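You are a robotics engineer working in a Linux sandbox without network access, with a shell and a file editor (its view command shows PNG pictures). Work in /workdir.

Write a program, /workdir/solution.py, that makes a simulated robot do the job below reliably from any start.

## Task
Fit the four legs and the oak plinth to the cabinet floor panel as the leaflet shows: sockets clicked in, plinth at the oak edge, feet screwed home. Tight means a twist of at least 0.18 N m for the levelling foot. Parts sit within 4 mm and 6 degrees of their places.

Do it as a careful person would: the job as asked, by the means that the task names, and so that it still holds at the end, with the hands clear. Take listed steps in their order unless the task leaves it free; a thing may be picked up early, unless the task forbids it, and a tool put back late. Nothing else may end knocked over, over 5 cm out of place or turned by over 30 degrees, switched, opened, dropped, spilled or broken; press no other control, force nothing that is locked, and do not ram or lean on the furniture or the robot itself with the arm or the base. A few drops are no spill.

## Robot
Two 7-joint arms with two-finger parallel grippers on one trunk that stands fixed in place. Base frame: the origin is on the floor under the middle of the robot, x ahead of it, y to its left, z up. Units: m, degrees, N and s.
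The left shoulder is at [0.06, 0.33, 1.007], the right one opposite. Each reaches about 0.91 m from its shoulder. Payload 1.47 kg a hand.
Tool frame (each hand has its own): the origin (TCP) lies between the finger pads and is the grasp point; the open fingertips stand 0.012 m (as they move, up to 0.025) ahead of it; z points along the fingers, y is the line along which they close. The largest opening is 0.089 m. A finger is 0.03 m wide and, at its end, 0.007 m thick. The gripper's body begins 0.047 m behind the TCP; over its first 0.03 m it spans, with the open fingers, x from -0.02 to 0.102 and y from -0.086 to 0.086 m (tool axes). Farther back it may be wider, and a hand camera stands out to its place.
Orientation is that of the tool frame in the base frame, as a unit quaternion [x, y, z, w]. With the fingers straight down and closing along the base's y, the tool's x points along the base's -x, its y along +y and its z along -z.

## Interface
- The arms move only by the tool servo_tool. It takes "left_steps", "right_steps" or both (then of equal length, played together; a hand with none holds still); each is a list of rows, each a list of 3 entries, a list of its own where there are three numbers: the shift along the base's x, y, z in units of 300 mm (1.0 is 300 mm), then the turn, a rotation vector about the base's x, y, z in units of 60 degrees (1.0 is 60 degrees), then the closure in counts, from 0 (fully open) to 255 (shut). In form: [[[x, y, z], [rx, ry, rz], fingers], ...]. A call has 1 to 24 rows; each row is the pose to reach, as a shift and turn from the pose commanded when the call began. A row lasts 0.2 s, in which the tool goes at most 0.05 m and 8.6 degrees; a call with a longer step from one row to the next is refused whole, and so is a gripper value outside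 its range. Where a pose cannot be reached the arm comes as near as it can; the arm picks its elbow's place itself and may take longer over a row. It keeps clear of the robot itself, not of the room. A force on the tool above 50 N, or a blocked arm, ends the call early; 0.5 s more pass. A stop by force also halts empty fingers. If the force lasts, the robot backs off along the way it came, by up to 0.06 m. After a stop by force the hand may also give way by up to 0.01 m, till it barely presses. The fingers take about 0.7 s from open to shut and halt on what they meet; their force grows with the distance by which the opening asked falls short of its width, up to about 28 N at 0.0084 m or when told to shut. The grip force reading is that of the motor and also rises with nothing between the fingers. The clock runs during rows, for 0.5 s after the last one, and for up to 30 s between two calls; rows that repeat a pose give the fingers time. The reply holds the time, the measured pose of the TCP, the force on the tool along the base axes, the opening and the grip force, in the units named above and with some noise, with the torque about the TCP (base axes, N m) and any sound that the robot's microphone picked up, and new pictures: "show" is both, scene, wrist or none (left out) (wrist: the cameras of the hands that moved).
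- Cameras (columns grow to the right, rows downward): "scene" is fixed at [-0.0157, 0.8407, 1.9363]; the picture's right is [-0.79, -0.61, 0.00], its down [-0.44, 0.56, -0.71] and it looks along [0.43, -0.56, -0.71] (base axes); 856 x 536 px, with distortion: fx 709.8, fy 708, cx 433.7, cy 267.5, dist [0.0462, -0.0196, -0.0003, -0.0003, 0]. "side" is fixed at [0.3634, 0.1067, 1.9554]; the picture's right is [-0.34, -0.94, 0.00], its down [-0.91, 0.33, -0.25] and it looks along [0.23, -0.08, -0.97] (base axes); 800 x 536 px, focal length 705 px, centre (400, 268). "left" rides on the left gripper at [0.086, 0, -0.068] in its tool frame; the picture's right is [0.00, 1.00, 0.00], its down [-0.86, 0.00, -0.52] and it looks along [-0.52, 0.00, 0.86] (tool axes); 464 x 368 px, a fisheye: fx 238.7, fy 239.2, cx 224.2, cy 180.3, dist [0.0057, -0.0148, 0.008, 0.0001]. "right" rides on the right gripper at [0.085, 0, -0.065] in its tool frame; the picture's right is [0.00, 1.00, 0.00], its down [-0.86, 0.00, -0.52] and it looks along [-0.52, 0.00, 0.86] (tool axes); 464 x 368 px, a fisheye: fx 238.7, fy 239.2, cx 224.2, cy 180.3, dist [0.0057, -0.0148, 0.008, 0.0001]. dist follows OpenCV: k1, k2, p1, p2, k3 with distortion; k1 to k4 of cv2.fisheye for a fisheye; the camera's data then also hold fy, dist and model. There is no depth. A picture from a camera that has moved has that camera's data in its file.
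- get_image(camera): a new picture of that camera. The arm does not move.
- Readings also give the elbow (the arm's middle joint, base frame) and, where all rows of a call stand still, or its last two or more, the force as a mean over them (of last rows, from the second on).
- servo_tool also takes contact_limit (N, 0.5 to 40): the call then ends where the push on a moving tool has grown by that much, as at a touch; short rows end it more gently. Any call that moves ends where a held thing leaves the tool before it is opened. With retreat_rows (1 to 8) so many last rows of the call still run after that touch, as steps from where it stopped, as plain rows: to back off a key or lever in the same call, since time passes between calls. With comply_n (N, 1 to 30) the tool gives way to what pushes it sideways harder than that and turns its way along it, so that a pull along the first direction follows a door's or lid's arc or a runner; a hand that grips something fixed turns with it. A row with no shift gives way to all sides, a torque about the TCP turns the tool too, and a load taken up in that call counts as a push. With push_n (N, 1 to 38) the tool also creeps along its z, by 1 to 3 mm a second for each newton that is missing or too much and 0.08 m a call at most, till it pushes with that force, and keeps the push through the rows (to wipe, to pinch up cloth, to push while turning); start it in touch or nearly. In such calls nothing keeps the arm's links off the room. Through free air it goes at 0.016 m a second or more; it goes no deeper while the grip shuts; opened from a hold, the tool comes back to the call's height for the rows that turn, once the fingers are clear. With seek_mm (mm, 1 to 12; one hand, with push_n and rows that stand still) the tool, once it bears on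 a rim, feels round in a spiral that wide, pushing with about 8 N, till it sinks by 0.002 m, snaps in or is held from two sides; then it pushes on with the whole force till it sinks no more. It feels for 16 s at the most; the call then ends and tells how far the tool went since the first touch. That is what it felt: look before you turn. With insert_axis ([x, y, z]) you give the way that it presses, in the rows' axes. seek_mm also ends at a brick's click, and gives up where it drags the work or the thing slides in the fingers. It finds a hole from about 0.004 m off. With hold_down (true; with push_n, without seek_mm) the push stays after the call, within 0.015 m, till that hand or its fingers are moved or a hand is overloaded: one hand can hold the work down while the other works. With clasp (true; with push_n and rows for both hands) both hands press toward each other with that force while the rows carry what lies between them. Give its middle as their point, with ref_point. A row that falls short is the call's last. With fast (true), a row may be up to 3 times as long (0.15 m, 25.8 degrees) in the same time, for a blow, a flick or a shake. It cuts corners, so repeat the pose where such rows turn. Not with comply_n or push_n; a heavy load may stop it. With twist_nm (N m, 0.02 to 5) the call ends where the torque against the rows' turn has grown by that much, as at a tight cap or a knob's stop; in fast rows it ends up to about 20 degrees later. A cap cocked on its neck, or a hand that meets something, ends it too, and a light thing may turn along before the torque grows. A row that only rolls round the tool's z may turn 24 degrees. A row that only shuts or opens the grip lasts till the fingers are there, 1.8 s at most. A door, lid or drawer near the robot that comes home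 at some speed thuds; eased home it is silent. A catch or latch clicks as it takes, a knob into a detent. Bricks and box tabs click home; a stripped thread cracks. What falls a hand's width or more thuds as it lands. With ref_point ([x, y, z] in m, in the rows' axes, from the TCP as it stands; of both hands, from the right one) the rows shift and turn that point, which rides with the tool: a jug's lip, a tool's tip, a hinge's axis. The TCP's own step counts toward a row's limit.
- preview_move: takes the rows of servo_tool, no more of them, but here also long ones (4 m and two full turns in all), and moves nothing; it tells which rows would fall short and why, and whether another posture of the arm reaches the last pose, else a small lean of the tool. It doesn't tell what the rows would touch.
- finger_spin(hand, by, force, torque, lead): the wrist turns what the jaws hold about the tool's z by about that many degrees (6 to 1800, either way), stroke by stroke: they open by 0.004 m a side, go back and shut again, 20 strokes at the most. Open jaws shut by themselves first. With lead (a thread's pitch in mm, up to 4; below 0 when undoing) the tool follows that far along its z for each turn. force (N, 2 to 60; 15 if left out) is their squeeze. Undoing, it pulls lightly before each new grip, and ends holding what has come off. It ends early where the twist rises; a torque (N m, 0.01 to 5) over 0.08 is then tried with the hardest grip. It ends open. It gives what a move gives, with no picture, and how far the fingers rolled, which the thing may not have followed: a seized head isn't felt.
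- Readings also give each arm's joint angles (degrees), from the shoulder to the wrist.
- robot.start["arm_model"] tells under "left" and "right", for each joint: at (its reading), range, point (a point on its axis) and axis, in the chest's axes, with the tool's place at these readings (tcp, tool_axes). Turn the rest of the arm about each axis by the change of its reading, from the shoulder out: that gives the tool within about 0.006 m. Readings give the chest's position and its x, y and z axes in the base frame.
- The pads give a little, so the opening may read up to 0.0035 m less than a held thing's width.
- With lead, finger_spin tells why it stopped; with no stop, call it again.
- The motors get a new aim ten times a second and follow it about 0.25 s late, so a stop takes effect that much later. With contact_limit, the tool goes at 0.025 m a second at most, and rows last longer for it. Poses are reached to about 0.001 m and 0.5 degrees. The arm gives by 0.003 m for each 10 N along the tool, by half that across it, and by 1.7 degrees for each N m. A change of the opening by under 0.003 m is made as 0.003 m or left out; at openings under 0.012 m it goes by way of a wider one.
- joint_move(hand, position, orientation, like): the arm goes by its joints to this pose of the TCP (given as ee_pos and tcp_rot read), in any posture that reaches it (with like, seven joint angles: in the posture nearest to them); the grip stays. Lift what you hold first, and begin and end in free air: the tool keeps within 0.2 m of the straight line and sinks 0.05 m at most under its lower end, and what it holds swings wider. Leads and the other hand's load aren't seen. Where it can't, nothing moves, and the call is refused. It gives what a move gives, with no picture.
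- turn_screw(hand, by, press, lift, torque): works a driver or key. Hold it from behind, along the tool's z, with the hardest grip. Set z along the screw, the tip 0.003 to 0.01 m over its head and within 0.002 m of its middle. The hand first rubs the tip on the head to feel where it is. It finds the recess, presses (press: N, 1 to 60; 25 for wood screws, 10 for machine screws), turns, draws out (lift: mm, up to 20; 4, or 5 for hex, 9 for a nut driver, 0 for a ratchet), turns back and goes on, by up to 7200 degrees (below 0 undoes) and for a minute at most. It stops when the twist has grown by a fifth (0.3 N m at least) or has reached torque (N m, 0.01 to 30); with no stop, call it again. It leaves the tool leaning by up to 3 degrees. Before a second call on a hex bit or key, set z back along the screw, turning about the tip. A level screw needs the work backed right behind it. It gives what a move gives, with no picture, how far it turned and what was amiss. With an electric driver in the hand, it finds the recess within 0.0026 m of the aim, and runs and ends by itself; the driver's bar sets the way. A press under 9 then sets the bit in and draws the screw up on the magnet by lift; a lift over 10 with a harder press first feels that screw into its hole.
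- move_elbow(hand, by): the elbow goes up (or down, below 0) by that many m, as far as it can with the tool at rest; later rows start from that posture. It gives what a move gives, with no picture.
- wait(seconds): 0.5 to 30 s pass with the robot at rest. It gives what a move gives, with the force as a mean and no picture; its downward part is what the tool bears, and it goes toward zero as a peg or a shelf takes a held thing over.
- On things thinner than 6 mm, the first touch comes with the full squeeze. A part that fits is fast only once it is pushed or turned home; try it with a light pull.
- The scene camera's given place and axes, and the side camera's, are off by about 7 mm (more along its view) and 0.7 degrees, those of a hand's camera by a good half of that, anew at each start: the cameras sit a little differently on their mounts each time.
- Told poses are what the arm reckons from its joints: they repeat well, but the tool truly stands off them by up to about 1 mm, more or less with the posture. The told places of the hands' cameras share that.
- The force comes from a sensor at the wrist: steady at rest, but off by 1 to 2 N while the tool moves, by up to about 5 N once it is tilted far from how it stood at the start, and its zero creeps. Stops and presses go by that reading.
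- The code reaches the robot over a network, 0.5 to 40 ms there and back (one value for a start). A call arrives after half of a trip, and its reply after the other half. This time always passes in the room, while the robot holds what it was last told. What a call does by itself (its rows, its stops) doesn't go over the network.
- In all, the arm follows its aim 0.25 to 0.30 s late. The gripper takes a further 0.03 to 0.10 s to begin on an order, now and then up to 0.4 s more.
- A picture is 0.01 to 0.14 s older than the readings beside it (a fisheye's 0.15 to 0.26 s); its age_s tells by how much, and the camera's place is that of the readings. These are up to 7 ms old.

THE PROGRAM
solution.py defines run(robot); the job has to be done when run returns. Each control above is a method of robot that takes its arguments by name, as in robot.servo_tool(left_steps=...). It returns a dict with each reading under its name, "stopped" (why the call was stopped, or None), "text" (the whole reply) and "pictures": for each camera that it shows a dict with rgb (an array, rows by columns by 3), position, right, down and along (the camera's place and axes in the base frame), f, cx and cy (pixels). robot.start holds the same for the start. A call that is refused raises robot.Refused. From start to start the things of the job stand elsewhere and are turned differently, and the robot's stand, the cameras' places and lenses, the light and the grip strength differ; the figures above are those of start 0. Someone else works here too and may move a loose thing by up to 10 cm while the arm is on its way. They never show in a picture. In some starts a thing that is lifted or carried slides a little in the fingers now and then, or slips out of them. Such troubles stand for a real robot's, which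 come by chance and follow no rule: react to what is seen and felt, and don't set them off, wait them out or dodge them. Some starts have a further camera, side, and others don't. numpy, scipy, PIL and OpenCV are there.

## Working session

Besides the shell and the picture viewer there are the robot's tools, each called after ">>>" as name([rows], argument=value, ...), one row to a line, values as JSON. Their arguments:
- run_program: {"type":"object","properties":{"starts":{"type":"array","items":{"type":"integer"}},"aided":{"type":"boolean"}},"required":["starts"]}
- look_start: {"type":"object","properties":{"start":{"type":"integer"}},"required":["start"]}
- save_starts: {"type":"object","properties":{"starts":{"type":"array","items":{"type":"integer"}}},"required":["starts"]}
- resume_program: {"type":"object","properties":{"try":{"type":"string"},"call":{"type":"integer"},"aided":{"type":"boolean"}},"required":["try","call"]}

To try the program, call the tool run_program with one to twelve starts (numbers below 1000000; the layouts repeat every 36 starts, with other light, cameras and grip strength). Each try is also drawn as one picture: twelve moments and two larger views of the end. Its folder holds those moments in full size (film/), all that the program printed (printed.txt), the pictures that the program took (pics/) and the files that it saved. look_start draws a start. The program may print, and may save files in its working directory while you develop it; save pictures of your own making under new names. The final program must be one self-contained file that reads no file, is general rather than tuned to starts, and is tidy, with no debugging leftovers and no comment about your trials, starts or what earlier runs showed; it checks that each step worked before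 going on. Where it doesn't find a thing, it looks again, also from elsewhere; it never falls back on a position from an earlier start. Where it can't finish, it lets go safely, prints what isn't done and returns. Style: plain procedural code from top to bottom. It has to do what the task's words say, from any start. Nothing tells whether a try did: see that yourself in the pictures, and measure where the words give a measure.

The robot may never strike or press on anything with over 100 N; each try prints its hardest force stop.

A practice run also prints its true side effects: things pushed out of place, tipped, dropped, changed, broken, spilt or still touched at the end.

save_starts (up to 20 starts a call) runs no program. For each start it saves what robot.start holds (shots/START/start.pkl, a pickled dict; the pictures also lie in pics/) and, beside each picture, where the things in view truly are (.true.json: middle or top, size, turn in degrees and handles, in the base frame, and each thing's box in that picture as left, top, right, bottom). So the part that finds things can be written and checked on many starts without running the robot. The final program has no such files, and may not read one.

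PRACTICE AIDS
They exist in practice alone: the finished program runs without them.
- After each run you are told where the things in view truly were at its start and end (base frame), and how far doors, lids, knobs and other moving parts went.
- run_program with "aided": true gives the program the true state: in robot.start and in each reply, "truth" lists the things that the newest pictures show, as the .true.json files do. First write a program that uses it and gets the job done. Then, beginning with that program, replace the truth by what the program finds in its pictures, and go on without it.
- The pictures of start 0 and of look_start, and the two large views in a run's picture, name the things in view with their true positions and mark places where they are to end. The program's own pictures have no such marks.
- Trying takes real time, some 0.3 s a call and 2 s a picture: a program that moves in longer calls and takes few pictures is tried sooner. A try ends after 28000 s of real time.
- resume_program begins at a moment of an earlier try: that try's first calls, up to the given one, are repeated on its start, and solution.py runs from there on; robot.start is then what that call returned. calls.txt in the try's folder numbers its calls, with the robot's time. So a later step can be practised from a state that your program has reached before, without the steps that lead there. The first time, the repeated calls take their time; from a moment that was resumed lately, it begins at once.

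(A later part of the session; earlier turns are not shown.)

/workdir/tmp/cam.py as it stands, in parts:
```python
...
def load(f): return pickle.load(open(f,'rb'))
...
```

```bash
cd /workdir && cat tmp/cam.py tmp/calib.py tmp/m2.py tmp/mont.py; ls runs/015_start5 | head -120; du -sh runs; df -h /workdir | tail -1
```

```text
import numpy as np, pickle, cv2
from scipy.spatial.transform import Rotation as Rot
np.set_printoptions(precision=4,suppress=True,linewidth=200)
def load(f): return pickle.load(open(f,'rb'))
def camR(p):
    R=np.column_stack([p['right'],p['down'],p['along']]); U,_,V=np.linalg.svd(R); return U@V
def project(p,X,R=None,t=None):
    R=camR(p) if R is None else R; t=np.array(p['position']) if t is None else t
    c=(np.asarray(X)-t)@R; r=np.hypot(c[...,0],c[...,1])+1e-12; k=p.get('dist',np.zeros(5))
    if p.get('model')=='fisheye':
        th=np.arctan2(r,c[...,2]); s=th*(1+k[0]*th**2+k[1]*th**4+k[2]*th**6+k[3]*th**8)/r
    else:
        q=(r/c[...,2])**2; s=(1+k[0]*q+k[1]*q*q)/c[...,2]
    return np.stack([p['f']*s*c[...,0]+p['cx'],p.get('fy',p['f'])*s*c[...,1]+p['cy']],-1)
def ortho(p,z,x0,x1,y0,y1,res=0.0005,R=None,t=None):
    xs=np.arange(x1,x0,-res); ys=np.arange(y1,y0,-res)
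    X,Y=np.meshgrid(xs,ys,indexing='ij'); uv=project(p,np.stack([X,Y,np.full_like(X,z)],-1),R,t).astype(np.float32)
    return cv2.remap(p['rgb'],uv[...,0],uv[...,1],cv2.INTER_CUBIC)
def grid(im,x1,y1,res,step=0.01):
    im=im.copy()
    for i in range(0,im.shape[0],int(round(step/res))):
        im[i,::6]=(255,255,0); 
        if (i//int(round(step/res)))%5==0: cv2.putText(im,'%.2f'%(x1-i*res),(0,i+10),0,0.4,(0,255,255))
    for j in range(0,im.shape[1],int(round(step/res))):
        im[::6,j]=(255,255,0)
        if (j//int(round(step/res)))%5==0: cv2.putText(im,'%.2f'%(y1-j*res),(j,22),0,0.4,(0,255,255))
    return im
def save(f,im): cv2.imwrite(f,im[...,::-1])
from cam import *
from scipy.optimize import least_squares
from scipy import ndimage as ni
def toolpose(p): return np.array(p['tcp']),Rot.from_quat(p['quat']).as_matrix()
def campose(p,x):
    R=camR(p); return R@Rot.from_rotvec(x[3:6]).as_matrix(), np.array(p['position'])+R@x[:3]
def sample(im,uv): return ni.map_coordinates(im,[uv[...,1],uv[...,0]],order=1,mode='nearest')
def hole_centre(p,x,c,rad=0.0075):
    R,t=campose(p,x); g=p['rgb'].astype(float).mean(2); c=np.array(c,float)
    s=np.arange(-0.025,0.025,0.0005); X,Y=np.meshgrid(s,s,indexing='ij')
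    uv=project(p,np.stack([X+c[0],Y+c[1],0*X+c[2]],-1),R,t)
    if uv.min()<0 or uv[...,0].max()>463 or uv[...,1].max()>330: return None
    o=sample(g,uv); w=np.percentile(o,80)
    if np.percentile(o,15)<0.7*w: return None
    m=o<0.8*w
    if m.sum()<200: return None
    c[:2]+=[X[m].mean(),Y[m].mean()]
    for it in range(3):
        a=np.linspace(0,2*np.pi,32,endpoint=False); d=np.stack([np.cos(a),np.sin(a),0*a],-1); r=np.arange(0.003,0.0135,0.0002)
        pr=sample(g,project(p,c+d[:,None]*r[None,:,None],R,t))
        lo=pr[:,5:12].mean(1); hi=pr[:,-8:].mean(1)
        e=r[-1]-(((pr-lo[:,None])/(hi-lo)[:,None])[:,8:].sum(1))*0.0002
        A=np.column_stack([d[:,0],d[:,1],np.ones(32)]); sol=np.linalg.lstsq(A,e,rcond=None)[0]; c[:2]+=sol[:2]
    return project(p,c,R,t),sol[2],np.std(A@sol-e)
def calibrate(pics,H,verbose=True):
    x=np.zeros(6); H=np.array(H,float)
    for it in range(2):
        obs=[]
        for i,p in enumerate(pics):
            for k in range(4):
                o=hole_centre(p,x,H[k])
                if o is not None and o[2]<0.0008: obs.append((i,k)+o)
        def res(v):
            return np.concatenate([project(pics[i],v[6:].reshape(4,3)[k],*campose(pics[i],v[:6]))-uv for i,k,uv,_,_ in obs])
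        s=least_squares(res,np.r_[x,H.ravel()],loss='soft_l1',f_scale=0.5,x_scale=0.001); x=s.x[:6]; H=s.x[6:].reshape(4,3)
    if verbose:
        print('n',len(obs),'rms',np.sqrt(np.mean(s.fun**2)),'x',x[:3]*1000,np.degrees(x[3:]),'rad',np.median([o[3] for o in obs]));print(H)
        print('sd',np.sqrt(np.diag(np.linalg.inv(s.jac.T@s.jac)))[:6]*1000*0.3)
        r=s.fun.reshape(-1,2)
        for i in range(len(pics)): print(i,[tuple(np.round(r[j],1).tolist()) for j,o in enumerate(obs) if o[0]==i])
    return x,H
if __name__=='__main__':
    d='../runs/004_start0/'; H=[[0.721+a,-0.051+b,0.758] for a in(-0.060,0.064) for b in(0.095,-0.095)]
    out={}
    for h in 'lr':
        pics=[load(d+f'v_cal{h}{k}.pkl') for k in range(8)]
        out[h]=calibrate(pics,H)[0]
        for p in pics[:3]:
            t,R=toolpose(p); print(R.T@(np.array(p['position'])-t),R.T@p['along'])
    pickle.dump(out,open('cal0.pkl','wb'))
from calib import *
cal=load('cal0.pkl'); d='../runs/003_start0/'
def g(im,gam=0.55): return (255*(im/255.)**gam).astype(np.uint8)
def circ(c,r,n=40):
    a=np.linspace(0,2*np.pi,n); return np.array(c)+r*np.stack([np.cos(a),np.sin(a),0*a],-1)
def box(x0,x1,y0,y1,z0,z1):
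    o=[];s=np.linspace(0,1,30)[:,None]
    C=np.array([[x,y,z] for x in(x0,x1) for y in(y0,y1) for z in(z0,z1)])
    for i in range(8):
        for j in range(i):
            if (C[i]!=C[j]).sum()==1: o.append(C[i]+s*(C[j]-C[i]))
    return o
def over(p,x,curves,crop,k=4):
    im=cv2.resize(g(p['rgb']),None,fx=k,fy=k,interpolation=cv2.INTER_CUBIC)
    for c in curves:
        for u in project(p,c,*campose(p,x)): cv2.circle(im,tuple(np.round((u+0.5)*k-0.5).astype(int).tolist()),1,(255,0,0),-1)
    return im[crop[1]*k:crop[3]*k,crop[0]*k:crop[2]*k]
if __name__=='__main__':
    cv=box(0.565,0.865,-0.453,-0.441,0.748,0.828)
    for s in(-1,1):
        for z,r in((0.788,0.017),(0.788,0.021),(0.776,0.021)): cv.append(circ([0.715+s*0.095,-0.406,z],r))
    for f in [(0.673,-0.27),(0.766,-0.262),(0.589,-0.277)]:
        for z,r in((0.774,0.026),(0.762,0.027),(0.74,0.018)): cv.append(circ([*f,z],r))
    a=over(load(d+'v_R1.pkl'),cal['r'],cv,(200,0,370,320)); b=over(load(d+'v_R3.pkl'),cal['r'],cv,(70,0,400,320))
    save('a.png',np.hstack([a,b]))
    p=load(d+'v_R0.pkl'); q=load(d+'v_L0.pkl')
    save('b.png',np.hstack([grid(ortho(q,0.74,0.4,1.2,0.0,0.8,0.002,*campose(q,cal['l'])),1.2,0.8,0.002,0.02),grid(ortho(p,0.74,0.4,1.2,-0.8,0.0,0.002,*campose(p,cal['r'])),1.2,0.0,0.002,0.02)]))
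import sys,pickle,numpy as np
from PIL import Image,ImageDraw
def load(f):
    return Image.fromarray(pickle.load(open(f,'rb'))['rgb']) if f.endswith('.pkl') else Image.open(f).convert('RGB')
out,cols,scale=sys.argv[1],int(sys.argv[2]),float(sys.argv[3]); fs=sys.argv[4:]
ims=[load(f) for f in fs]; w=int(max(i.width for i in ims)*scale); h=int(max(i.height for i in ims)*scale)
M=Image.new('RGB',(w*cols,h*((len(ims)+cols-1)//cols)))
for k,i in enumerate(ims):
    i=i.resize((int(i.width*scale),int(i.height*scale)),Image.LANCZOS); ImageDraw.Draw(i).text((3,3),fs[k].split('/')[-1],fill=(255,255,0))
    M.paste(i,((k%cols)*w,(k//cols)*h))
M.save(out)
calls.txt
film
film.png
log.txt
pics
printed.txt
solution.py
state_0.pkl
state_1.pkl
state_10.pkl
state_11.pkl
state_12.pkl
state_13.pkl
state_14.pkl
state_15.pkl
state_16.pkl
state_17.pkl
state_18.pkl
state_19.pkl
state_2.pkl
state_20.pkl
state_3.pkl
state_4.pkl
state_5.pkl
state_6.pkl
state_7.pkl
state_8.pkl
state_9.pkl
v_001_l_survey.pkl
v_002_r_survey.pkl
v_003_l_cal.pkl
v_004_l_cal.pkl
v_005_l_cal.pkl
v_006_l_cal.pkl
v_007_r_cal.pkl
v_008_r_cal.pkl
v_009_r_cal.pkl
v_010_r_cal.pkl
v_011_l_socket.pkl
v_012_l_panel.pkl
v_013_l_socket.pkl
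v_014_l_panel.pkl
v_015_l_socket.pkl
v_016_l_panel.pkl
v_017_l_socket.pkl
v_018_l_panel.pkl
v_019_l_tube.pkl
v_020_l_panel.pkl
v_021_l_tube.pkl
v_022_l_panel.pkl
v_023_r_tube.pkl
v_024_r_panel.pkl
v_025_r_tube.pkl
v_026_r_panel.pkl
v_027_r_panel.pkl
v_028_r_plinth.pkl
v_029_r_panel.pkl
v_030_r_foot.pkl
v_031_r_panel.pkl
v_032_r_foot.pkl
v_033_l_survey.pkl
v_034_r_survey.pkl
v_035_r_foot.pkl
v_036_r_panel.pkl
v_037_r_foot.pkl
v_038_r_panel.pkl
v_039_r_foot.pkl
v_040_r_panel.pkl
v_041_r_panel.pkl
v_042_r_panel.pkl
v_043_l_panel.pkl
v_044_l_panel.pkl
584M	runs
/dev/vda        252G  2.2G   79G   3% /
```

```bash
cd /workdir && grep -n "TROUBLE" -B12 runs/015_start8/log.txt | cut -c1-260 | head -70; echo ------; grep -n "TROUBLE" -B8 runs/015_start5/log.txt | cut -c1-260; grep -h "inserted" runs/015_start*/log.txt runs/011_start0/log.txt | cut -c1-120 | sort | head -80
```

```text
228-  #185 picture 32 right foot
229-  #186 t=340.1 R n=7 [ 0.6738 -0.314   0.7783  1.3753  0.1173] F [0.8, -0.5, 0.6] Tz 0.0 w 0.0729 q 29 47 -35 90 32 54 -19 {'contact_limit': 5.0}  
230-  #187 t=341.5 R n=1 [ 0.674  -0.3135  0.7785  1.375  -0.0027] F [0.6, -0.5, 0.1] Tz 0.0 w 0.0521 q 29 47 -36 90 32 54 -18   
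231-  #188 t=342.6 R n=3 [ 0.6735 -0.314   0.837   1.375   0.0041] F [0.6, -0.7, -0.1] Tz 0.0 w 0.0521 q 31 42 -39 88 30 60 -17   
232-  #189 t=345.6 R n=12 [ 0.5712 -0.1099  0.9609 23.5414 -0.1356] F [0.7, -0.6, 0.1] Tz 0.01 w 0.0521 q 55 20 -37 96 13 68 -9   
233-  #190 picture 33 right panel
234-INHAND foot [-0.0002 -0.0001  0.0001] 0
235-  #191 t=346.9 R n=4 [ 0.5715 -0.1095  0.9103 23.5413 -0.0234] F [0.8, -0.3, 0.0] Tz 0.01 w 0.0521 q 56 24 -38 101 16 61 -11   
236-  #192 t=348.5 R n=3 [ 0.5719 -0.1109  0.8922 22.8451  0.1804] F [0.9, -0.6, 0.7] Tz 0.0 w 0.0521 q 55 25 -37 103 18 58 -12 {'contact_limit': 4.0} STOP row 3 (right hand): touch 
237-  #193 t=349.8 R n=4 [ 0.5711 -0.1109  0.8919 22.9582  0.6299] F [0.1, -1.5, 10.4] Tz 0.01 w 0.0521 q 56 24 -37 103 18 58 -12 {'push_n': 10.0, 'insert_axis': [-0.2641757244943528, -0.1130486352279545, -0.9578262852203758]}  
238-  #194 t=351.2 R n=4 [ 0.571  -0.1106  0.8923 22.9575  0.4948] F [2.4, -1.3, 0.4] Tz 0.0 w 0.0521 q 56 24 -37 103 17 58 -11 {'push_n': 1.0, 'insert_axis': [-0.2641277362994047, -0.11316070986155566, -0.957826285220376]}  
239-inserted foot off [ 0.     -0.0006  0.0033 -0.3316  0.4948]
240:TROUBLE the foot did not go in
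------
223-inserted foot off [-0.0004 -0.0002  0.0007  0.1051  0.0057]
224-  #183 t=352.5 R n=1 [ 0.5723  0.0788  0.8897 38.6829  0.0057] F [-0.1, -0.2, 0.6] Tz 0.0 w 0.0727 q 54 44 -24 70 18 70 -9   
225-  #184 t=353.7 R n=3 [ 0.5731  0.0784  0.9492 38.6449  0.3622] F [0.5, 0.0, 0.6] Tz 0.0 w 0.0727 q 53 42 -24 64 16 78 -8   
226-CHECKPOINT 10 184
227-PLAN foot 1 right [ 0.677  -0.32    0.778   0.9194  0.    ] [ 0.5694 -0.1109  0.889  23.2661  0.    ] 0.0375
228-  #185 t=358.2 R n=16 [ 0.676  -0.3196  0.8382  0.6877 -0.1153] F [0.3, -0.3, 0.8] Tz 0.0 w 0.0727 q 27 41 -34 87 25 60 -15   
229-  #186 picture 32 right foot
230-  #187 t=361.1 R n=7 [ 0.6774 -0.32    0.7923  0.8024 -0.1162] F [-0.1, 0.4, 1.4] Tz 0.0 w 0.0733 q 27 46 -33 88 28 55 -16 {'contact_limit': 5.0} STOP row 7 (right hand): touch 
231:TROUBLE the hand met something on its way down to the foot
inserted foot off [ 0.     -0.0006  0.0033 -0.3316  0.4948]
inserted foot off [ 0.0001  0.      0.0004  0.1518 -0.2012]
inserted foot off [ 0.0001  0.0002  0.0002 -0.2793  0.0129]
inserted foot off [ 0.0001 -0.0006  0.0001 -0.0914  0.0323]
inserted foot off [ 0.0002  0.      0.      0.2225 -0.0747]
inserted foot off [ 0.0002 -0.0003  0.0009 -0.3093  0.0667]
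inserted foot off [ 0.0003  0.0001  0.     -0.3948  0.0331]
inserted foot off [ 0.0003 -0.0005  0.0003 -0.4116  0.0375]
inserted foot off [ 0.0006 -0.0002 -0.0001  0.0661  0.132 ]
inserted foot off [-0.0001  0.0002  0.0001 -0.1614  0.7324]
inserted foot off [-0.0001 -0.0001  0.0002  0.0725  0.1803]
inserted foot off [-0.0001 -0.0001 -0.0005 -0.0108  0.3478]
inserted foot off [-0.0002 -0.0001  0.0003 -0.2682  0.3392]
inserted foot off [-0.0002 -0.0001  0.0009 -0.0796  0.2956]
inserted foot off [-0.0003  0.      0.0008 -0.2575  0.0574]
inserted foot off [-0.0004 -0.0002  0.0007  0.1051  0.0057]
inserted foot off [-0.0004 -0.001   0.0001 -0.4719  0.3141]
inserted foot off [-0.0006  0.0002  0.0008  0.0699  0.2451]
inserted plinth off [ 0.0002 -0.0002 -0.0008 -0.2145 -0.2421]
inserted plinth off [-0.0001  0.0003  0.0006 -0.2964 -0.1602]
inserted plinth off [-0.0001 -0.0005  0.0006  0.1092 -0.0013]
inserted plinth off [-0.0002  0.0001 -0.0002  0.4049 -0.0017]
inserted plinth off [-0.0005 -0.0008  0.0001 -0.0805 -0.1617]
inserted socket off [ 0.0002  0.0001 -0.0007  0.052   1.1291]
inserted socket off [ 0.0002  0.0007 -0.0043  0.2219  0.6086]
inserted socket off [ 0.0002 -0.0003 -0.003   0.3921  0.669 ]
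inserted socket off [ 0.0005  0.0004 -0.0007  0.2323  0.7587]
inserted socket off [ 0.0009 -0.0003 -0.0009 -0.2459  0.2934]
inserted socket off [ 0.0014 -0.0002 -0.0022 -0.0083  0.3952]
inserted socket off [ 0.0019  0.0007 -0.0009 -0.105   0.6739]
inserted socket off [ 0.002  -0.0004 -0.0012  0.1667  0.615 ]
inserted socket off [ 0.0063  0.0035 -0.0017  0.1018  0.7257]
inserted socket off [ 0.0068  0.0036 -0.0018  0.435   0.6617]
inserted socket off [ 0.0076  0.0036 -0.0005  0.4447  0.5163]
inserted socket off [-0.0003  0.     -0.0021 -0.1023  0.6556]
inserted socket off [-0.0004  0.0002  0.0003 -0.0716  0.6354]
inserted socket off [-0.0004 -0.0004 -0.0049  0.0007  0.5834]
inserted socket off [-0.0005  0.0006 -0.0051  0.0931  0.6958]
inserted socket off [-0.0008 -0.0002 -0.0059 -0.1056  0.52  ]
inserted socket off [-0.0008 -0.0011 -0.0004 -0.0856  0.4469]
inserted socket off [-0.0009  0.0004  0.0004  0.5618  0.5669]
inserted socket off [-0.0011  0.0009 -0.0017 -0.1947  1.2492]
inserted socket off [-0.0017 -0.0056 -0.0018  0.1125  0.8514]
inserted tube off [ 0.      0.0004  0.0005  0.1145 -0.1545]
inserted tube off [ 0.0001  0.0003  0.0008  0.0215 -0.0048]
inserted tube off [ 0.0002 -0.0003  0.0013  0.1547 -0.0677]
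inserted tube off [ 0.0002 -0.0005  0.0011  0.0373 -0.143 ]
inserted tube off [ 0.0003  0.      0.0013  0.0317 -0.1325]
inserted tube off [ 0.0003 -0.      0.0012  0.0437 -0.1615]
inserted tube off [ 0.0003 -0.0001 -0.0005  0.0329  0.0047]
inserted tube off [ 0.0005  0.      0.0008 -0.1563 -0.1503]
inserted tube off [ 0.0006  0.0001  0.0006 -0.0252  0.2029]
inserted tube off [ 0.0046 -0.0066  0.0005  0.1424  0.3465]
inserted tube off [ 0.0073  0.0028  0.0004  0.2329 -0.2174]
inserted tube off [-0.0001  0.0002  0.001   0.1704  0.0625]
inserted tube off [-0.0001 -0.0005  0.0008 -0.0959 -0.0756]
inserted tube off [-0.0002  0.0001  0.0003 -0.3797  0.4144]
inserted tube off [-0.0003  0.0002  0.0014 -0.0324 -0.1067]
inserted tube off [-0.0004 -0.0002  0.0006  0.0361  0.0562]
inserted tube off [-0.0009 -0.0003  0.0014  0.0889 -0.1542]
inserted tube off [-0.0014 -0.0078  0.0005  0.4549  0.1372]
inserted tube off [0.0001 0.     0.0013 0.0501 0.1106]
inserted tube off [0.0003 0.0003 0.0007 0.0403 0.0289]
```

```bash
cd /workdir && cat > tmp/tr.py <<'E'
import sys,pickle,numpy as np
for f in sys.argv[2:]:
    p=pickle.load(open(f,'rb')); print(f)
    for t in p['truth']:
        if sys.argv[1] in t['name']: print('   ',t['name'],np.round(t['centre'],4),t.get('yaw'),t.get('tilt'))
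E
python3 tmp/tr.py foot runs/015_start5/v_002* runs/015_start5/v_030* runs/015_start5/v_032* runs/015_start5/v_034* runs/015_start5/v_035*; python3 - <<'E'
import pickle
p=pickle.load(open('/workdir/runs/015_start5/v_002_r_survey.pkl','rb'))
print({k:(v if k not in('rgb','truth','world') else None) for k,v in p.items()})
print(p['truth'][:3])
print(set(t['name'] for t in p['truth']))
E
sed -n 231,250p runs/015_start5/log.txt | cut -c1-220
```

```text
runs/015_start5/v_002_r_survey.pkl
    levelling foot [ 0.582 -0.294  0.757] -81.0 0
    levelling foot [ 0.677 -0.32   0.757] -89.0 0
    levelling foot [ 0.751 -0.331  0.757] -91.0 0
    levelling foot [ 0.887 -0.31   0.757] -115.0 0
runs/015_start5/v_030_r_foot.pkl
    levelling foot [ 0.582 -0.294  0.757] -81.0 0
    levelling foot [ 0.677 -0.32   0.757] -89.0 0
    levelling foot [ 0.751 -0.331  0.757] -91.0 0
    levelling foot [ 0.887 -0.31   0.757] -115.0 0
runs/015_start5/v_032_r_foot.pkl
    levelling foot [0.572 0.079 0.869] -46.0 0
    levelling foot [ 0.677 -0.32   0.757] -89.0 0
    levelling foot [ 0.751 -0.331  0.757] -91.0 0
    levelling foot [ 0.887 -0.31   0.757] -115.0 0
runs/015_start5/v_034_r_survey.pkl
    levelling foot [0.572 0.079 0.869] -46.0 0
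    levelling foot [ 0.669 -0.37   0.757] -88.0 0
    levelling foot [ 0.751 -0.331  0.757] -91.0 0
    levelling foot [ 0.887 -0.31   0.757] -115.0 0
runs/015_start5/v_035_r_foot.pkl
    levelling foot [0.572 0.079 0.869] -46.0 0
    levelling foot [ 0.669 -0.37   0.757] -88.0 0
    levelling foot [ 0.751 -0.331  0.757] -91.0 0
    levelling foot [ 0.887 -0.31   0.757] -115.0 0
{'position': array([ 0.6093, -0.2656,  1.1236]), 'right': array([ 0.1398, -0.9902,  0.001 ]), 'down': array([-0.9862, -0.1393, -0.0895]), 'along': array([ 0.0888,  0.0115, -0.9959]), 'f': 238.7, 'cx': 224.2, 'cy': 180.3, 'fy': 239.2, 'dist': array([ 0.0057, -0.0148,  0.008 ,  0.0001]), 'model': 'fisheye', 'age_s': 0.209, 'rgb': None, 'tcp': [0.58, -0.2697, 1.0175], 'quat': [0.948, 0.066, 0.311, -0.022], 'width': 0.0887, 'truth': None, 'hand': 'right', 'tag': 'survey', 'world': None}
[{'name': 'cabinet floor panel', 'centre': [0.679, -0.089, 0.749], 'size': [0.3, 0.244, 0.018], 'yaw': -92.0, 'tilt': 0, 'foot_top_z': [0.74, 0.758]}, {'name': 'leg tube', 'centre': [0.607, 0.143, 0.787], 'size': [0.03, 0.03, 0.093], 'yaw': -80.0, 'tilt': 0, 'foot_top_z': [0.74, 0.833]}, {'name': 'leg tube', 'centre': [0.581, 0.225, 0.787], 'size': [0.03, 0.03, 0.093], 'yaw': -124.0, 'tilt': 0, 'foot_top_z': [0.74, 0.833]}]
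{'oak plinth', 'cabinet floor panel', 'leg socket', 'leg tube', 'levelling foot'}
TROUBLE the hand met something on its way down to the foot
  #188 t=362.3 L n=1 [ 0.5798  0.4295  1.0067 10.7829  0.2281] F [0.4, 0.8, 0.2] Tz 0.0 w 0.0704 q 38 16 -56 98 14 73 -10   
  #189 t=363.1 L n=1 [ 0.5799  0.4295  1.0067 10.7829  0.2281] F [0.2, 0.8, -0.1] Tz 0.0 w 0.0704 q 38 16 -56 98 14 73 -10   
  #190 t=364.1 R n=1 [ 0.6774 -0.3193  0.7922  0.8022 -0.1154] F [-0.2, 0.0, 0.1] Tz -0.01 w 0.088 q 27 46 -33 88 28 55 -16   
  #191 t=365.4 R n=4 [ 0.6774 -0.3192  0.9596  0.8021 -0.0008] F [0.0, 0.3, -0.2] Tz 0.0 w 0.088 q 26 34 -36 77 20 75 -11   
  #192 t=367.6 L n=8 [ 0.5798  0.2701  1.0168 -7.7244 35.9636] F [0.2, 0.6, 0.0] Tz -0.07 w 0.0704 q 48 -16 -42 136 -23 21 15   
  #193 picture 33 left survey
  #194 t=369.6 R n=7 [ 0.5799 -0.2697  1.0165  8.2347 35.7517] F [-0.1, 0.0, 0.6] Tz -0.01 w 0.088 q 45 -15 -38 136 -19 21 12   
  #195 picture 34 right survey
CHECKPOINT 10 195
PLAN foot 1 right [ 0.669  -0.37    0.778  -3.7679  0.    ] [ 0.5694 -0.1109  0.889  23.2661  0.    ] 0.0375
  #196 t=372.2 L n=8 [ 0.5805  0.43    1.0073 10.5548  0.1141] F [0.2, 0.5, 0.3] Tz 0.0 w 0.0704 q 40 18 -58 97 16 74 -11   
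  #197 t=375.4 R n=9 [ 0.6691 -0.37    0.8383 -3.6691  0.2255] F [-0.3, -0.8, 0.2] Tz 0.0 w 0.0733 q 27 42 -40 89 30 60 -18   
  #198 picture 35 right foot
  #199 t=378.4 R n=7 [ 0.6696 -0.37    0.7781 -3.6696  0.1219] F [-0.5, -0.4, 0.7] Tz 0.0 w 0.0733 q 25 47 -36 91 32 53 -19 {'contact_limit': 5.0}  
  #200 t=380.8 R n=1 [ 0.6693 -0.3705  0.7785 -3.6694  0.011 ] F [-0.4, 0.0, 0.2] Tz 0.0 w 0.0536 q 25 47 -36 91 32 53 -19   
  #201 t=382.0 R n=3 [ 0.6682 -0.37    0.8378 -3.6693 -0.0037] F [-0.3, 0.0, -0.1] Tz 0.0 w 0.0536 q 27 42 -40 90 30 60 -18   
  #202 t=385.2 R n=13 [ 0.5695 -0.1108  0.9597 22.9571  0.0456] F [0.0, -0.1, 0.1] Tz 0.0 w 0.0536 q 55 20 -38 97 13 68 -9   
  #203 picture 36 right panel
INHAND foot [-0.0005 -0.0002  0.0003] 1
```

```bash
cd /workdir && grep -h "seek_mm" -B2 -A3 runs/015_start*/log.txt | cut -c1-330 | sed 's/ q [-0-9 ]*/ /' | head -70
```

```text
  #62 t=105.2 L n=7 [  0.812    0.0071   0.82   -23.0333  32.0944] F [0.1, 0.0, 0.1] Tz 0.0 w 0.0416 
  #63 t=106.8 L n=4 [  0.8113   0.0075   0.802  -23.5     31.8838] F [-0.4, 0.1, -0.8] Tz 0.0 w 0.0416 {'contact_limit': 4.0} STOP row 4 (left hand): touch 
  #64 t=124.6 L n=3 [  0.8177   0.0104   0.7943 -23.3502  32.4388] F [-1.6, 5.2, 7.2] Tz 0.03 w 0.0416 {'push_n': 9.0, 'insert_axis': [-0.0, -0.0, -1.0], 'seek_mm': 5}  ['the left tool went since the first touch: [0.0063, 0.0031, -0.0001]']
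  #65 t=126.5 L n=7 [  0.8173   0.011    0.7913 -23.1244  34.444 ] F [-0.2, 5.2, 27.9] Tz 0.11 w 0.0416 {'push_n': 30.0, 'insert_axis': [-0.2647569302289047, 0.11168068425145905, -0.95782628522033]}  ['heard: snap']
  #66 t=127.9 L n=4 [  0.8177   0.0105   0.7913 -23.159   32.7257] F [-2.5, 5.2, 7.7] Tz 0.12 w 0.0416 {'push_n': 1.0, 'insert_axis': [-0.2648372101681979, 0.11149017647054345, -0.95782628522033]}  
inserted socket off [ 0.0063  0.0035 -0.0017  0.1018  0.7257]
--
  #48 t=81.0 L n=2 [  0.6353  -0.1458   0.8198 -39.3505  14.7528] F [0.0, 0.6, -0.3] Tz -0.01 w 0.0412 
  #49 t=82.6 L n=3 [  0.6351  -0.1447   0.803  -39.4065  14.9064] F [0.0, 0.1, -0.2] Tz -0.02 w 0.0412 {'contact_limit': 4.0} STOP row 3 (left hand): touch 
  #50 t=100.3 L n=3 [  0.635   -0.1509   0.7942 -39.3994  15.6755] F [5.0, 3.3, 6.4] Tz -0.01 w 0.0412 {'push_n': 9.0, 'insert_axis': [-0.0, -0.0, -1.0], 'seek_mm': 5}  ['the left tool went since the first touch: [-0.0002, -0.0061, 0.0]']
  #51 t=102.3 L n=7 [  0.6351  -0.1502   0.7911 -39.2043  17.351 ] F [4.1, 4.3, 28.3] Tz 0.12 w 0.0409 {'push_n': 30.0, 'insert_axis': [-0.2204323178032854, 0.1843323102631785, -0.9578262852203393]}  ['heard: snap']
  #52 t=103.7 L n=4 [  0.6337  -0.1506   0.7912 -39.3735  15.8514] F [4.1, 3.1, 5.3] Tz 0.04 w 0.0409 {'push_n': 1.0, 'insert_axis': [-0.22063993290737005, 0.18408375090083465, -0.9578262852203393]}  
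inserted socket off [-0.0017 -0.0056 -0.0018  0.1125  0.8514]
--
  #63 t=123.1 L n=9 [  0.7545   0.0418   0.8203 -23.2955  15.2792] F [0.1, -0.1, 0.1] Tz 0.02 w 0.0416 
  #64 t=124.7 L n=4 [  0.7547   0.0418   0.8037 -23.2984  15.168 ] F [-0.5, 0.2, 0.0] Tz -0.01 w 0.0416 {'contact_limit': 4.0} STOP row 4 (left hand): touch 
  #65 t=127.7 L n=3 [  0.7537   0.0419   0.7944 -23.3784  15.4447] F [-0.4, 0.3, 0.9] Tz -0.01 w 0.0416 {'push_n': 9.0, 'insert_axis': [-0.0, -0.0, -1.0], 'seek_mm': 5} STOP row 3 (left hand): it sank and bears again, or is held from two sides ['the left tool went since the first touch: [-0.0012, 0.0009,
  #66 t=129.6 L n=7 [  0.7528   0.0422   0.7913 -23.3     17.4378] F [-2.0, 1.1, 27.4] Tz 0.07 w 0.0416 {'push_n': 30.0, 'insert_axis': [-0.2653831679179784, 0.1101843070718685, -0.9578262852203392]}  ['heard: snap']
  #67 t=131.0 L n=4 [  0.7532   0.042    0.7913 -23.2584  16.2492] F [1.2, -0.8, 4.6] Tz 0.06 w 0.0416 {'push_n': 1.0, 'insert_axis': [-0.26540693653080794, 0.11012704200341195, -0.9578262852203392]}  
inserted socket off [-0.0011  0.0009 -0.0017 -0.1947  1.2492]
--
  #95 t=184.0 L n=5 [  0.6309   0.0392   0.8733 -26.9335  -0.1114] F [0.0, -0.4, 0.0] Tz 0.01 w 0.03 
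  #96 t=185.7 L n=5 [  0.63     0.0388   0.8544 -27.0716  -0.2229] F [-0.4, 0.1, -0.5] Tz 0.0 w 0.03 {'contact_limit': 4.0} STOP row 4 (left hand): touch 
  #97 t=203.8 L n=3 [  0.6377   0.0417   0.8364 -26.7115  -0.2174] F [-2.7, 5.2, 7.4] Tz 0.0 w 0.03 {'push_n': 9.0, 'insert_axis': [-0.0, -0.0, -1.0], 'seek_mm': 5}  ['the left tool went since the first touch: [0.0072, 0.003, 0.0002]']
  #98 t=205.2 L n=4 [  0.6374   0.0418   0.8363 -26.7102   0.1436] F [-2.2, 5.3, 10.7] Tz -0.01 w 0.03 {'push_n': 10.0, 'insert_axis': [-0.2571362056345732, 0.12825669218762534, -0.9578262852203565]}  
  #99 t=206.5 L n=4 [  0.6377   0.0417   0.8364 -26.7115  -0.2174] F [-1.5, 4.4, 3.3] Tz 0.0 w 0.03 {'push_n': 1.0, 'insert_axis': [-0.25713624868853, 0.12825660587060292, -0.9578262852203565]}  
inserted tube off [ 0.0073  0.0028  0.0004  0.2329 -0.2174]
--
  #61 t=106.6 L n=7 [  0.7461   0.0038   0.8204 -25.452   15.2703] F [0.2, 0.3, -0.3] Tz -0.02 w 0.0412 
  #62 t=108.2 L n=4 [  0.7462   0.0035   0.8033 -25.4959  14.92  ] F [0.2, 0.5, -0.1] Tz -0.04 w 0.0412 {'contact_limit': 4.0} STOP row 4 (left hand): touch 
  #63 t=126.0 L n=3 [  0.7531   0.0066   0.7944 -25.0915  14.9532] F [-2.8, 5.9, 7.4] Tz -0.04 w 0.0409 {'push_n': 9.0, 'insert_axis': [-0.0, -0.0, -1.0], 'seek_mm': 5}  ['the left tool went since the first touch: [0.0066, 0.0032, 0.0]']
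  #64 t=127.9 L n=7 [  0.7527   0.0075   0.7913 -25.0168  16.7232] F [-0.6, 6.3, 29.1] Tz 0.08 w 0.0409 {'push_n': 30.0, 'insert_axis': [-0.2603888495582802, 0.1215173006810497, -0.9578262852203373]}  ['heard: snap']
  #65 t=129.3 L n=4 [  0.7531   0.0073   0.7912 -24.9971  15.6617] F [0.7, 4.6, 6.1] Tz 0.06 w 0.0409 {'push_n': 1.0, 'insert_axis': [-0.2605240121406851, 0.12122725121528347, -0.9578262852203373]}  
inserted socket off [ 0.0068  0.0036 -0.0018  0.435   0.6617]
--
  #90 t=174.9 L n=5 [  0.6293   0.014    0.8731 -28.962    0.025 ] F [0.5, 0.5, 0.4] Tz -0.01 w 0.0301 
  #91 t=176.6 L n=5 [  0.6289   0.0135   0.8551 -28.9624   0.1683] F [0.0, 0.6, 0.2] Tz -0.01 w 0.0301 {'contact_limit': 4.0} STOP row 4 (left hand): touch 
  #92 t=195.2 L n=3 [  0.6294   0.0081   0.8364 -28.4841   0.8871] F [4.7, 4.7, 7.0] Tz 0.04 w 0.0301 {'push_n': 9.0, 'insert_axis': [-0.0, -0.0, -1.0], 'seek_mm': 5}  ['the left tool went since the first touch: [0.0004, -0.006, 0.0001]']
  #93 t=196.6 L n=4 [  0.6291   0.0079   0.8363 -28.4863   0.6931] F [3.2, 4.9, 9.7] Tz 0.0 w 0.0301 {'push_n': 10.0, 'insert_axis': [-0.250104472940373, 0.14147989240269435, -0.9578262852203546]}  
  #94 t=198.0 L n=4 [  0.6277   0.0062   0.8365 -28.6001   0.1372] F [2.0, 3.6, 1.8] Tz 0.0 w 0.0301 {'push_n': 1.0, 'insert_axis': [-0.2500348333525247, 0.14160292881658532, -0.9578262852203548]}  
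inserted tube off [-0.0014 -0.0078  0.0005  0.4549  0.1372]
--
  #48 t=78.6 L n=7 [  0.7767   0.007    0.8199 -24.2182  25.0203] F [0.1, -0.5, 0.2] Tz 0.01 w 0.0416 
  #49 t=80.2 L n=3 [  0.7777   0.0075   0.803  -24.2286  24.8015] F [0.0, -0.3, -0.2] Tz 0.01 w 0.0416 {'contact_limit': 4.0} STOP row 3 (left hand): touch 
  #50 t=98.0 L n=3 [  0.7847   0.0107   0.7945 -24.1634  25.0843] F [-3.1, 5.5, 8.0] Tz 0.02 w 0.0416 {'push_n': 9.0, 'insert_axis': [-0.0, -0.0, -1.0], 'seek_mm': 5}  ['the left tool went since the first touch: [0.0068, 0.003, 0.0]']
  #51 t=99.9 L n=7 [  0.7839   0.0109   0.7928 -23.9653  27.0752] F [-2.9, 6.9, 29.4] Tz 0.06 w 0.0421 {'push_n': 30.0, 'insert_axis': [-0.26294694645392963, 0.11587799916142141, -0.9578262852203336]}  ['heard: snap']
  #52 t=101.2 L n=4 [  0.7848   0.0108   0.7925 -23.788   25.5163] F [-2.4, 5.5, 7.7] Tz 0.1 w 0.0416 {'push_n': 1.0, 'insert_axis': [-0.26293082693105463, 0.11591457021639592, -0.9578262852203336]}  
inserted socket off [ 0.0076  0.0036 -0.0005  0.4447  0.5163]
--
  #107 t=203.8 R n=5 [ 0.7949 -0.1785  0.8732 11.7811 24.98  ] F [-0.2, -0.4, -0.3] Tz 0.03 w 0.0297 
  #108 t=205.4 R n=5 [ 0.795  -0.1791  0.8572 11.6476 24.8597] F [-0.8, -0.3, -0.6] Tz -0.01 w 0.0297 {'contact_limit': 4.0} STOP row 4 (right hand): touch 
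  #109 t=208.7 R n=3 [ 0.794  -0.1789  0.8377 11.723  24.8213] F [-0.3, -0.6, 0.6] Tz 0.0 w 0.0297 {'push_n': 9.0, 'insert_axis': [-0.0, -0.0, -1.0], 'seek_mm': 5} STOP row 3 (right hand): it sank and bears again, or is held from two sides ['the right tool went since the first touch: [-0.0016, -0.0002, -
  #110 t=210.0 R n=4 [ 0.7934 -0.1789  0.8377 11.8714 25.3246] F [-0.8, -0.7, 9.2] Tz 0.01 w 0.0297 {'push_n': 10.0, 'insert_axis': [-0.28144780535368885, -0.057930477304103514, -0.9578262852203393]}  
  #111 t=211.3 R n=4 [ 0.794  -0.1788  0.8374 11.7344 24.8458] F [-0.8, -1.0, 2.9] Tz 0.02 w 0.0297 {'push_n': 1.0, 'insert_axis': [-0.2814415674097, -0.0579607752972682, -0.9578262852203395]}  
inserted tube off [-0.0009 -0.0003  0.0014  0.0889 -0.1542]
```

```bash
cd /workdir && d=runs/015_start5; python3 tmp/mont.py tmp/a.png 4 1.0 $d/v_001* $d/v_002* $d/v_003* $d/v_004* $d/v_005* $d/v_008* $d/v_011* $d/v_012* $d/v_019* $d/v_022* $d/v_027* $d/v_028* $d/v_029* $d/v_030* $d/v_038* $d/v_041*
```

```text
(no output)
```

View /workdir/tmp/a.png

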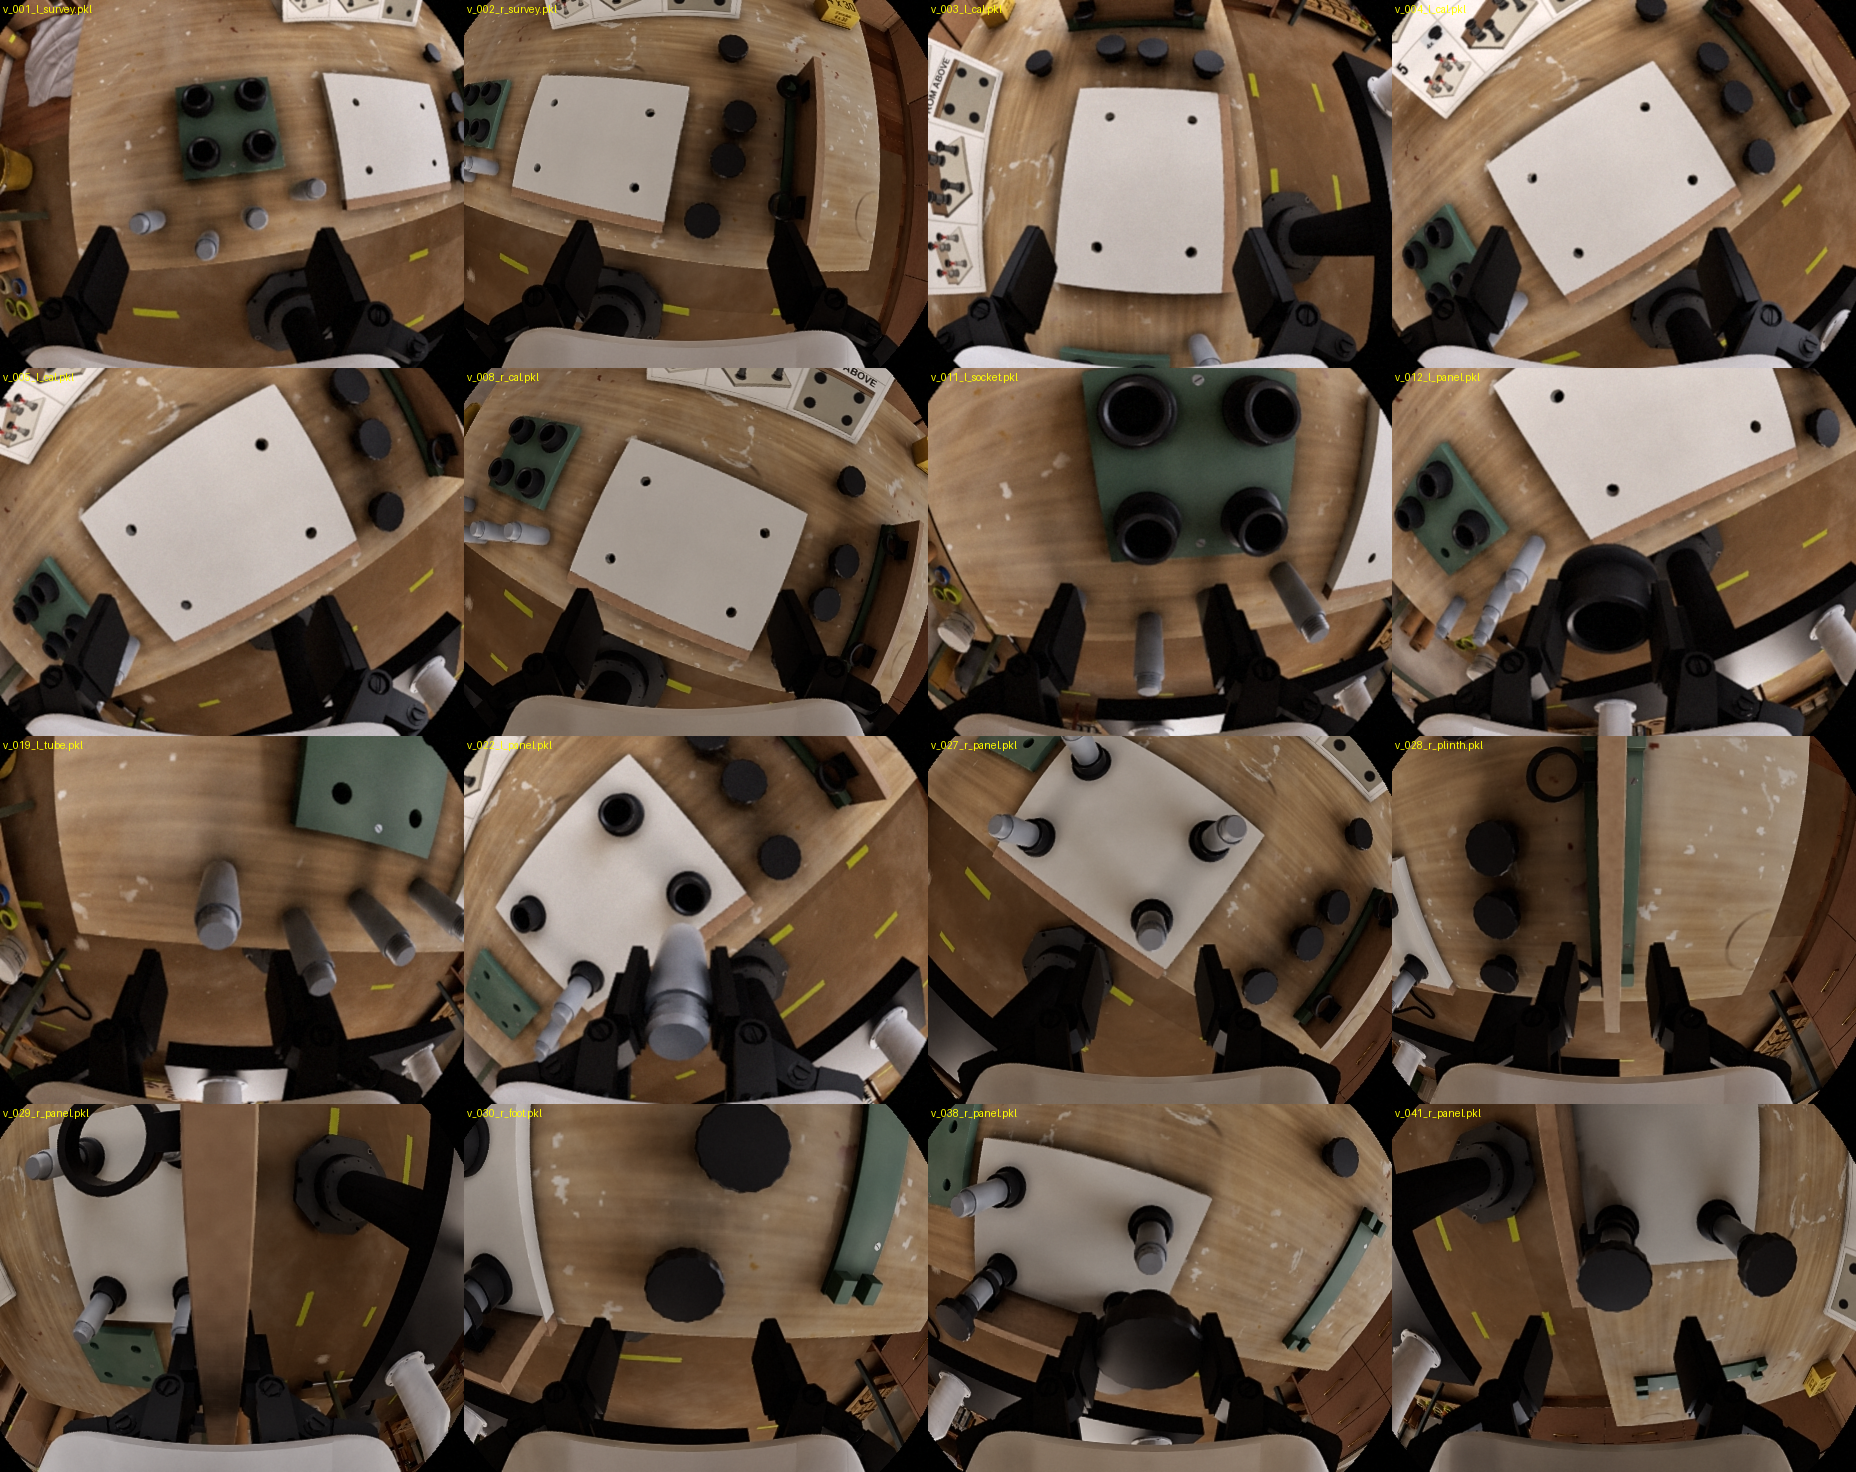

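```bash
cd /workdir && python3 tmp/mont.py tmp/a.png 4 0.9 $(for d in 013_start1 013_start2 013_start3 013_start14 014_start8 014_start11 014_start17 012_start7; do ls runs/$d/v_00[12]*; done)
```

```text
(no output)
```

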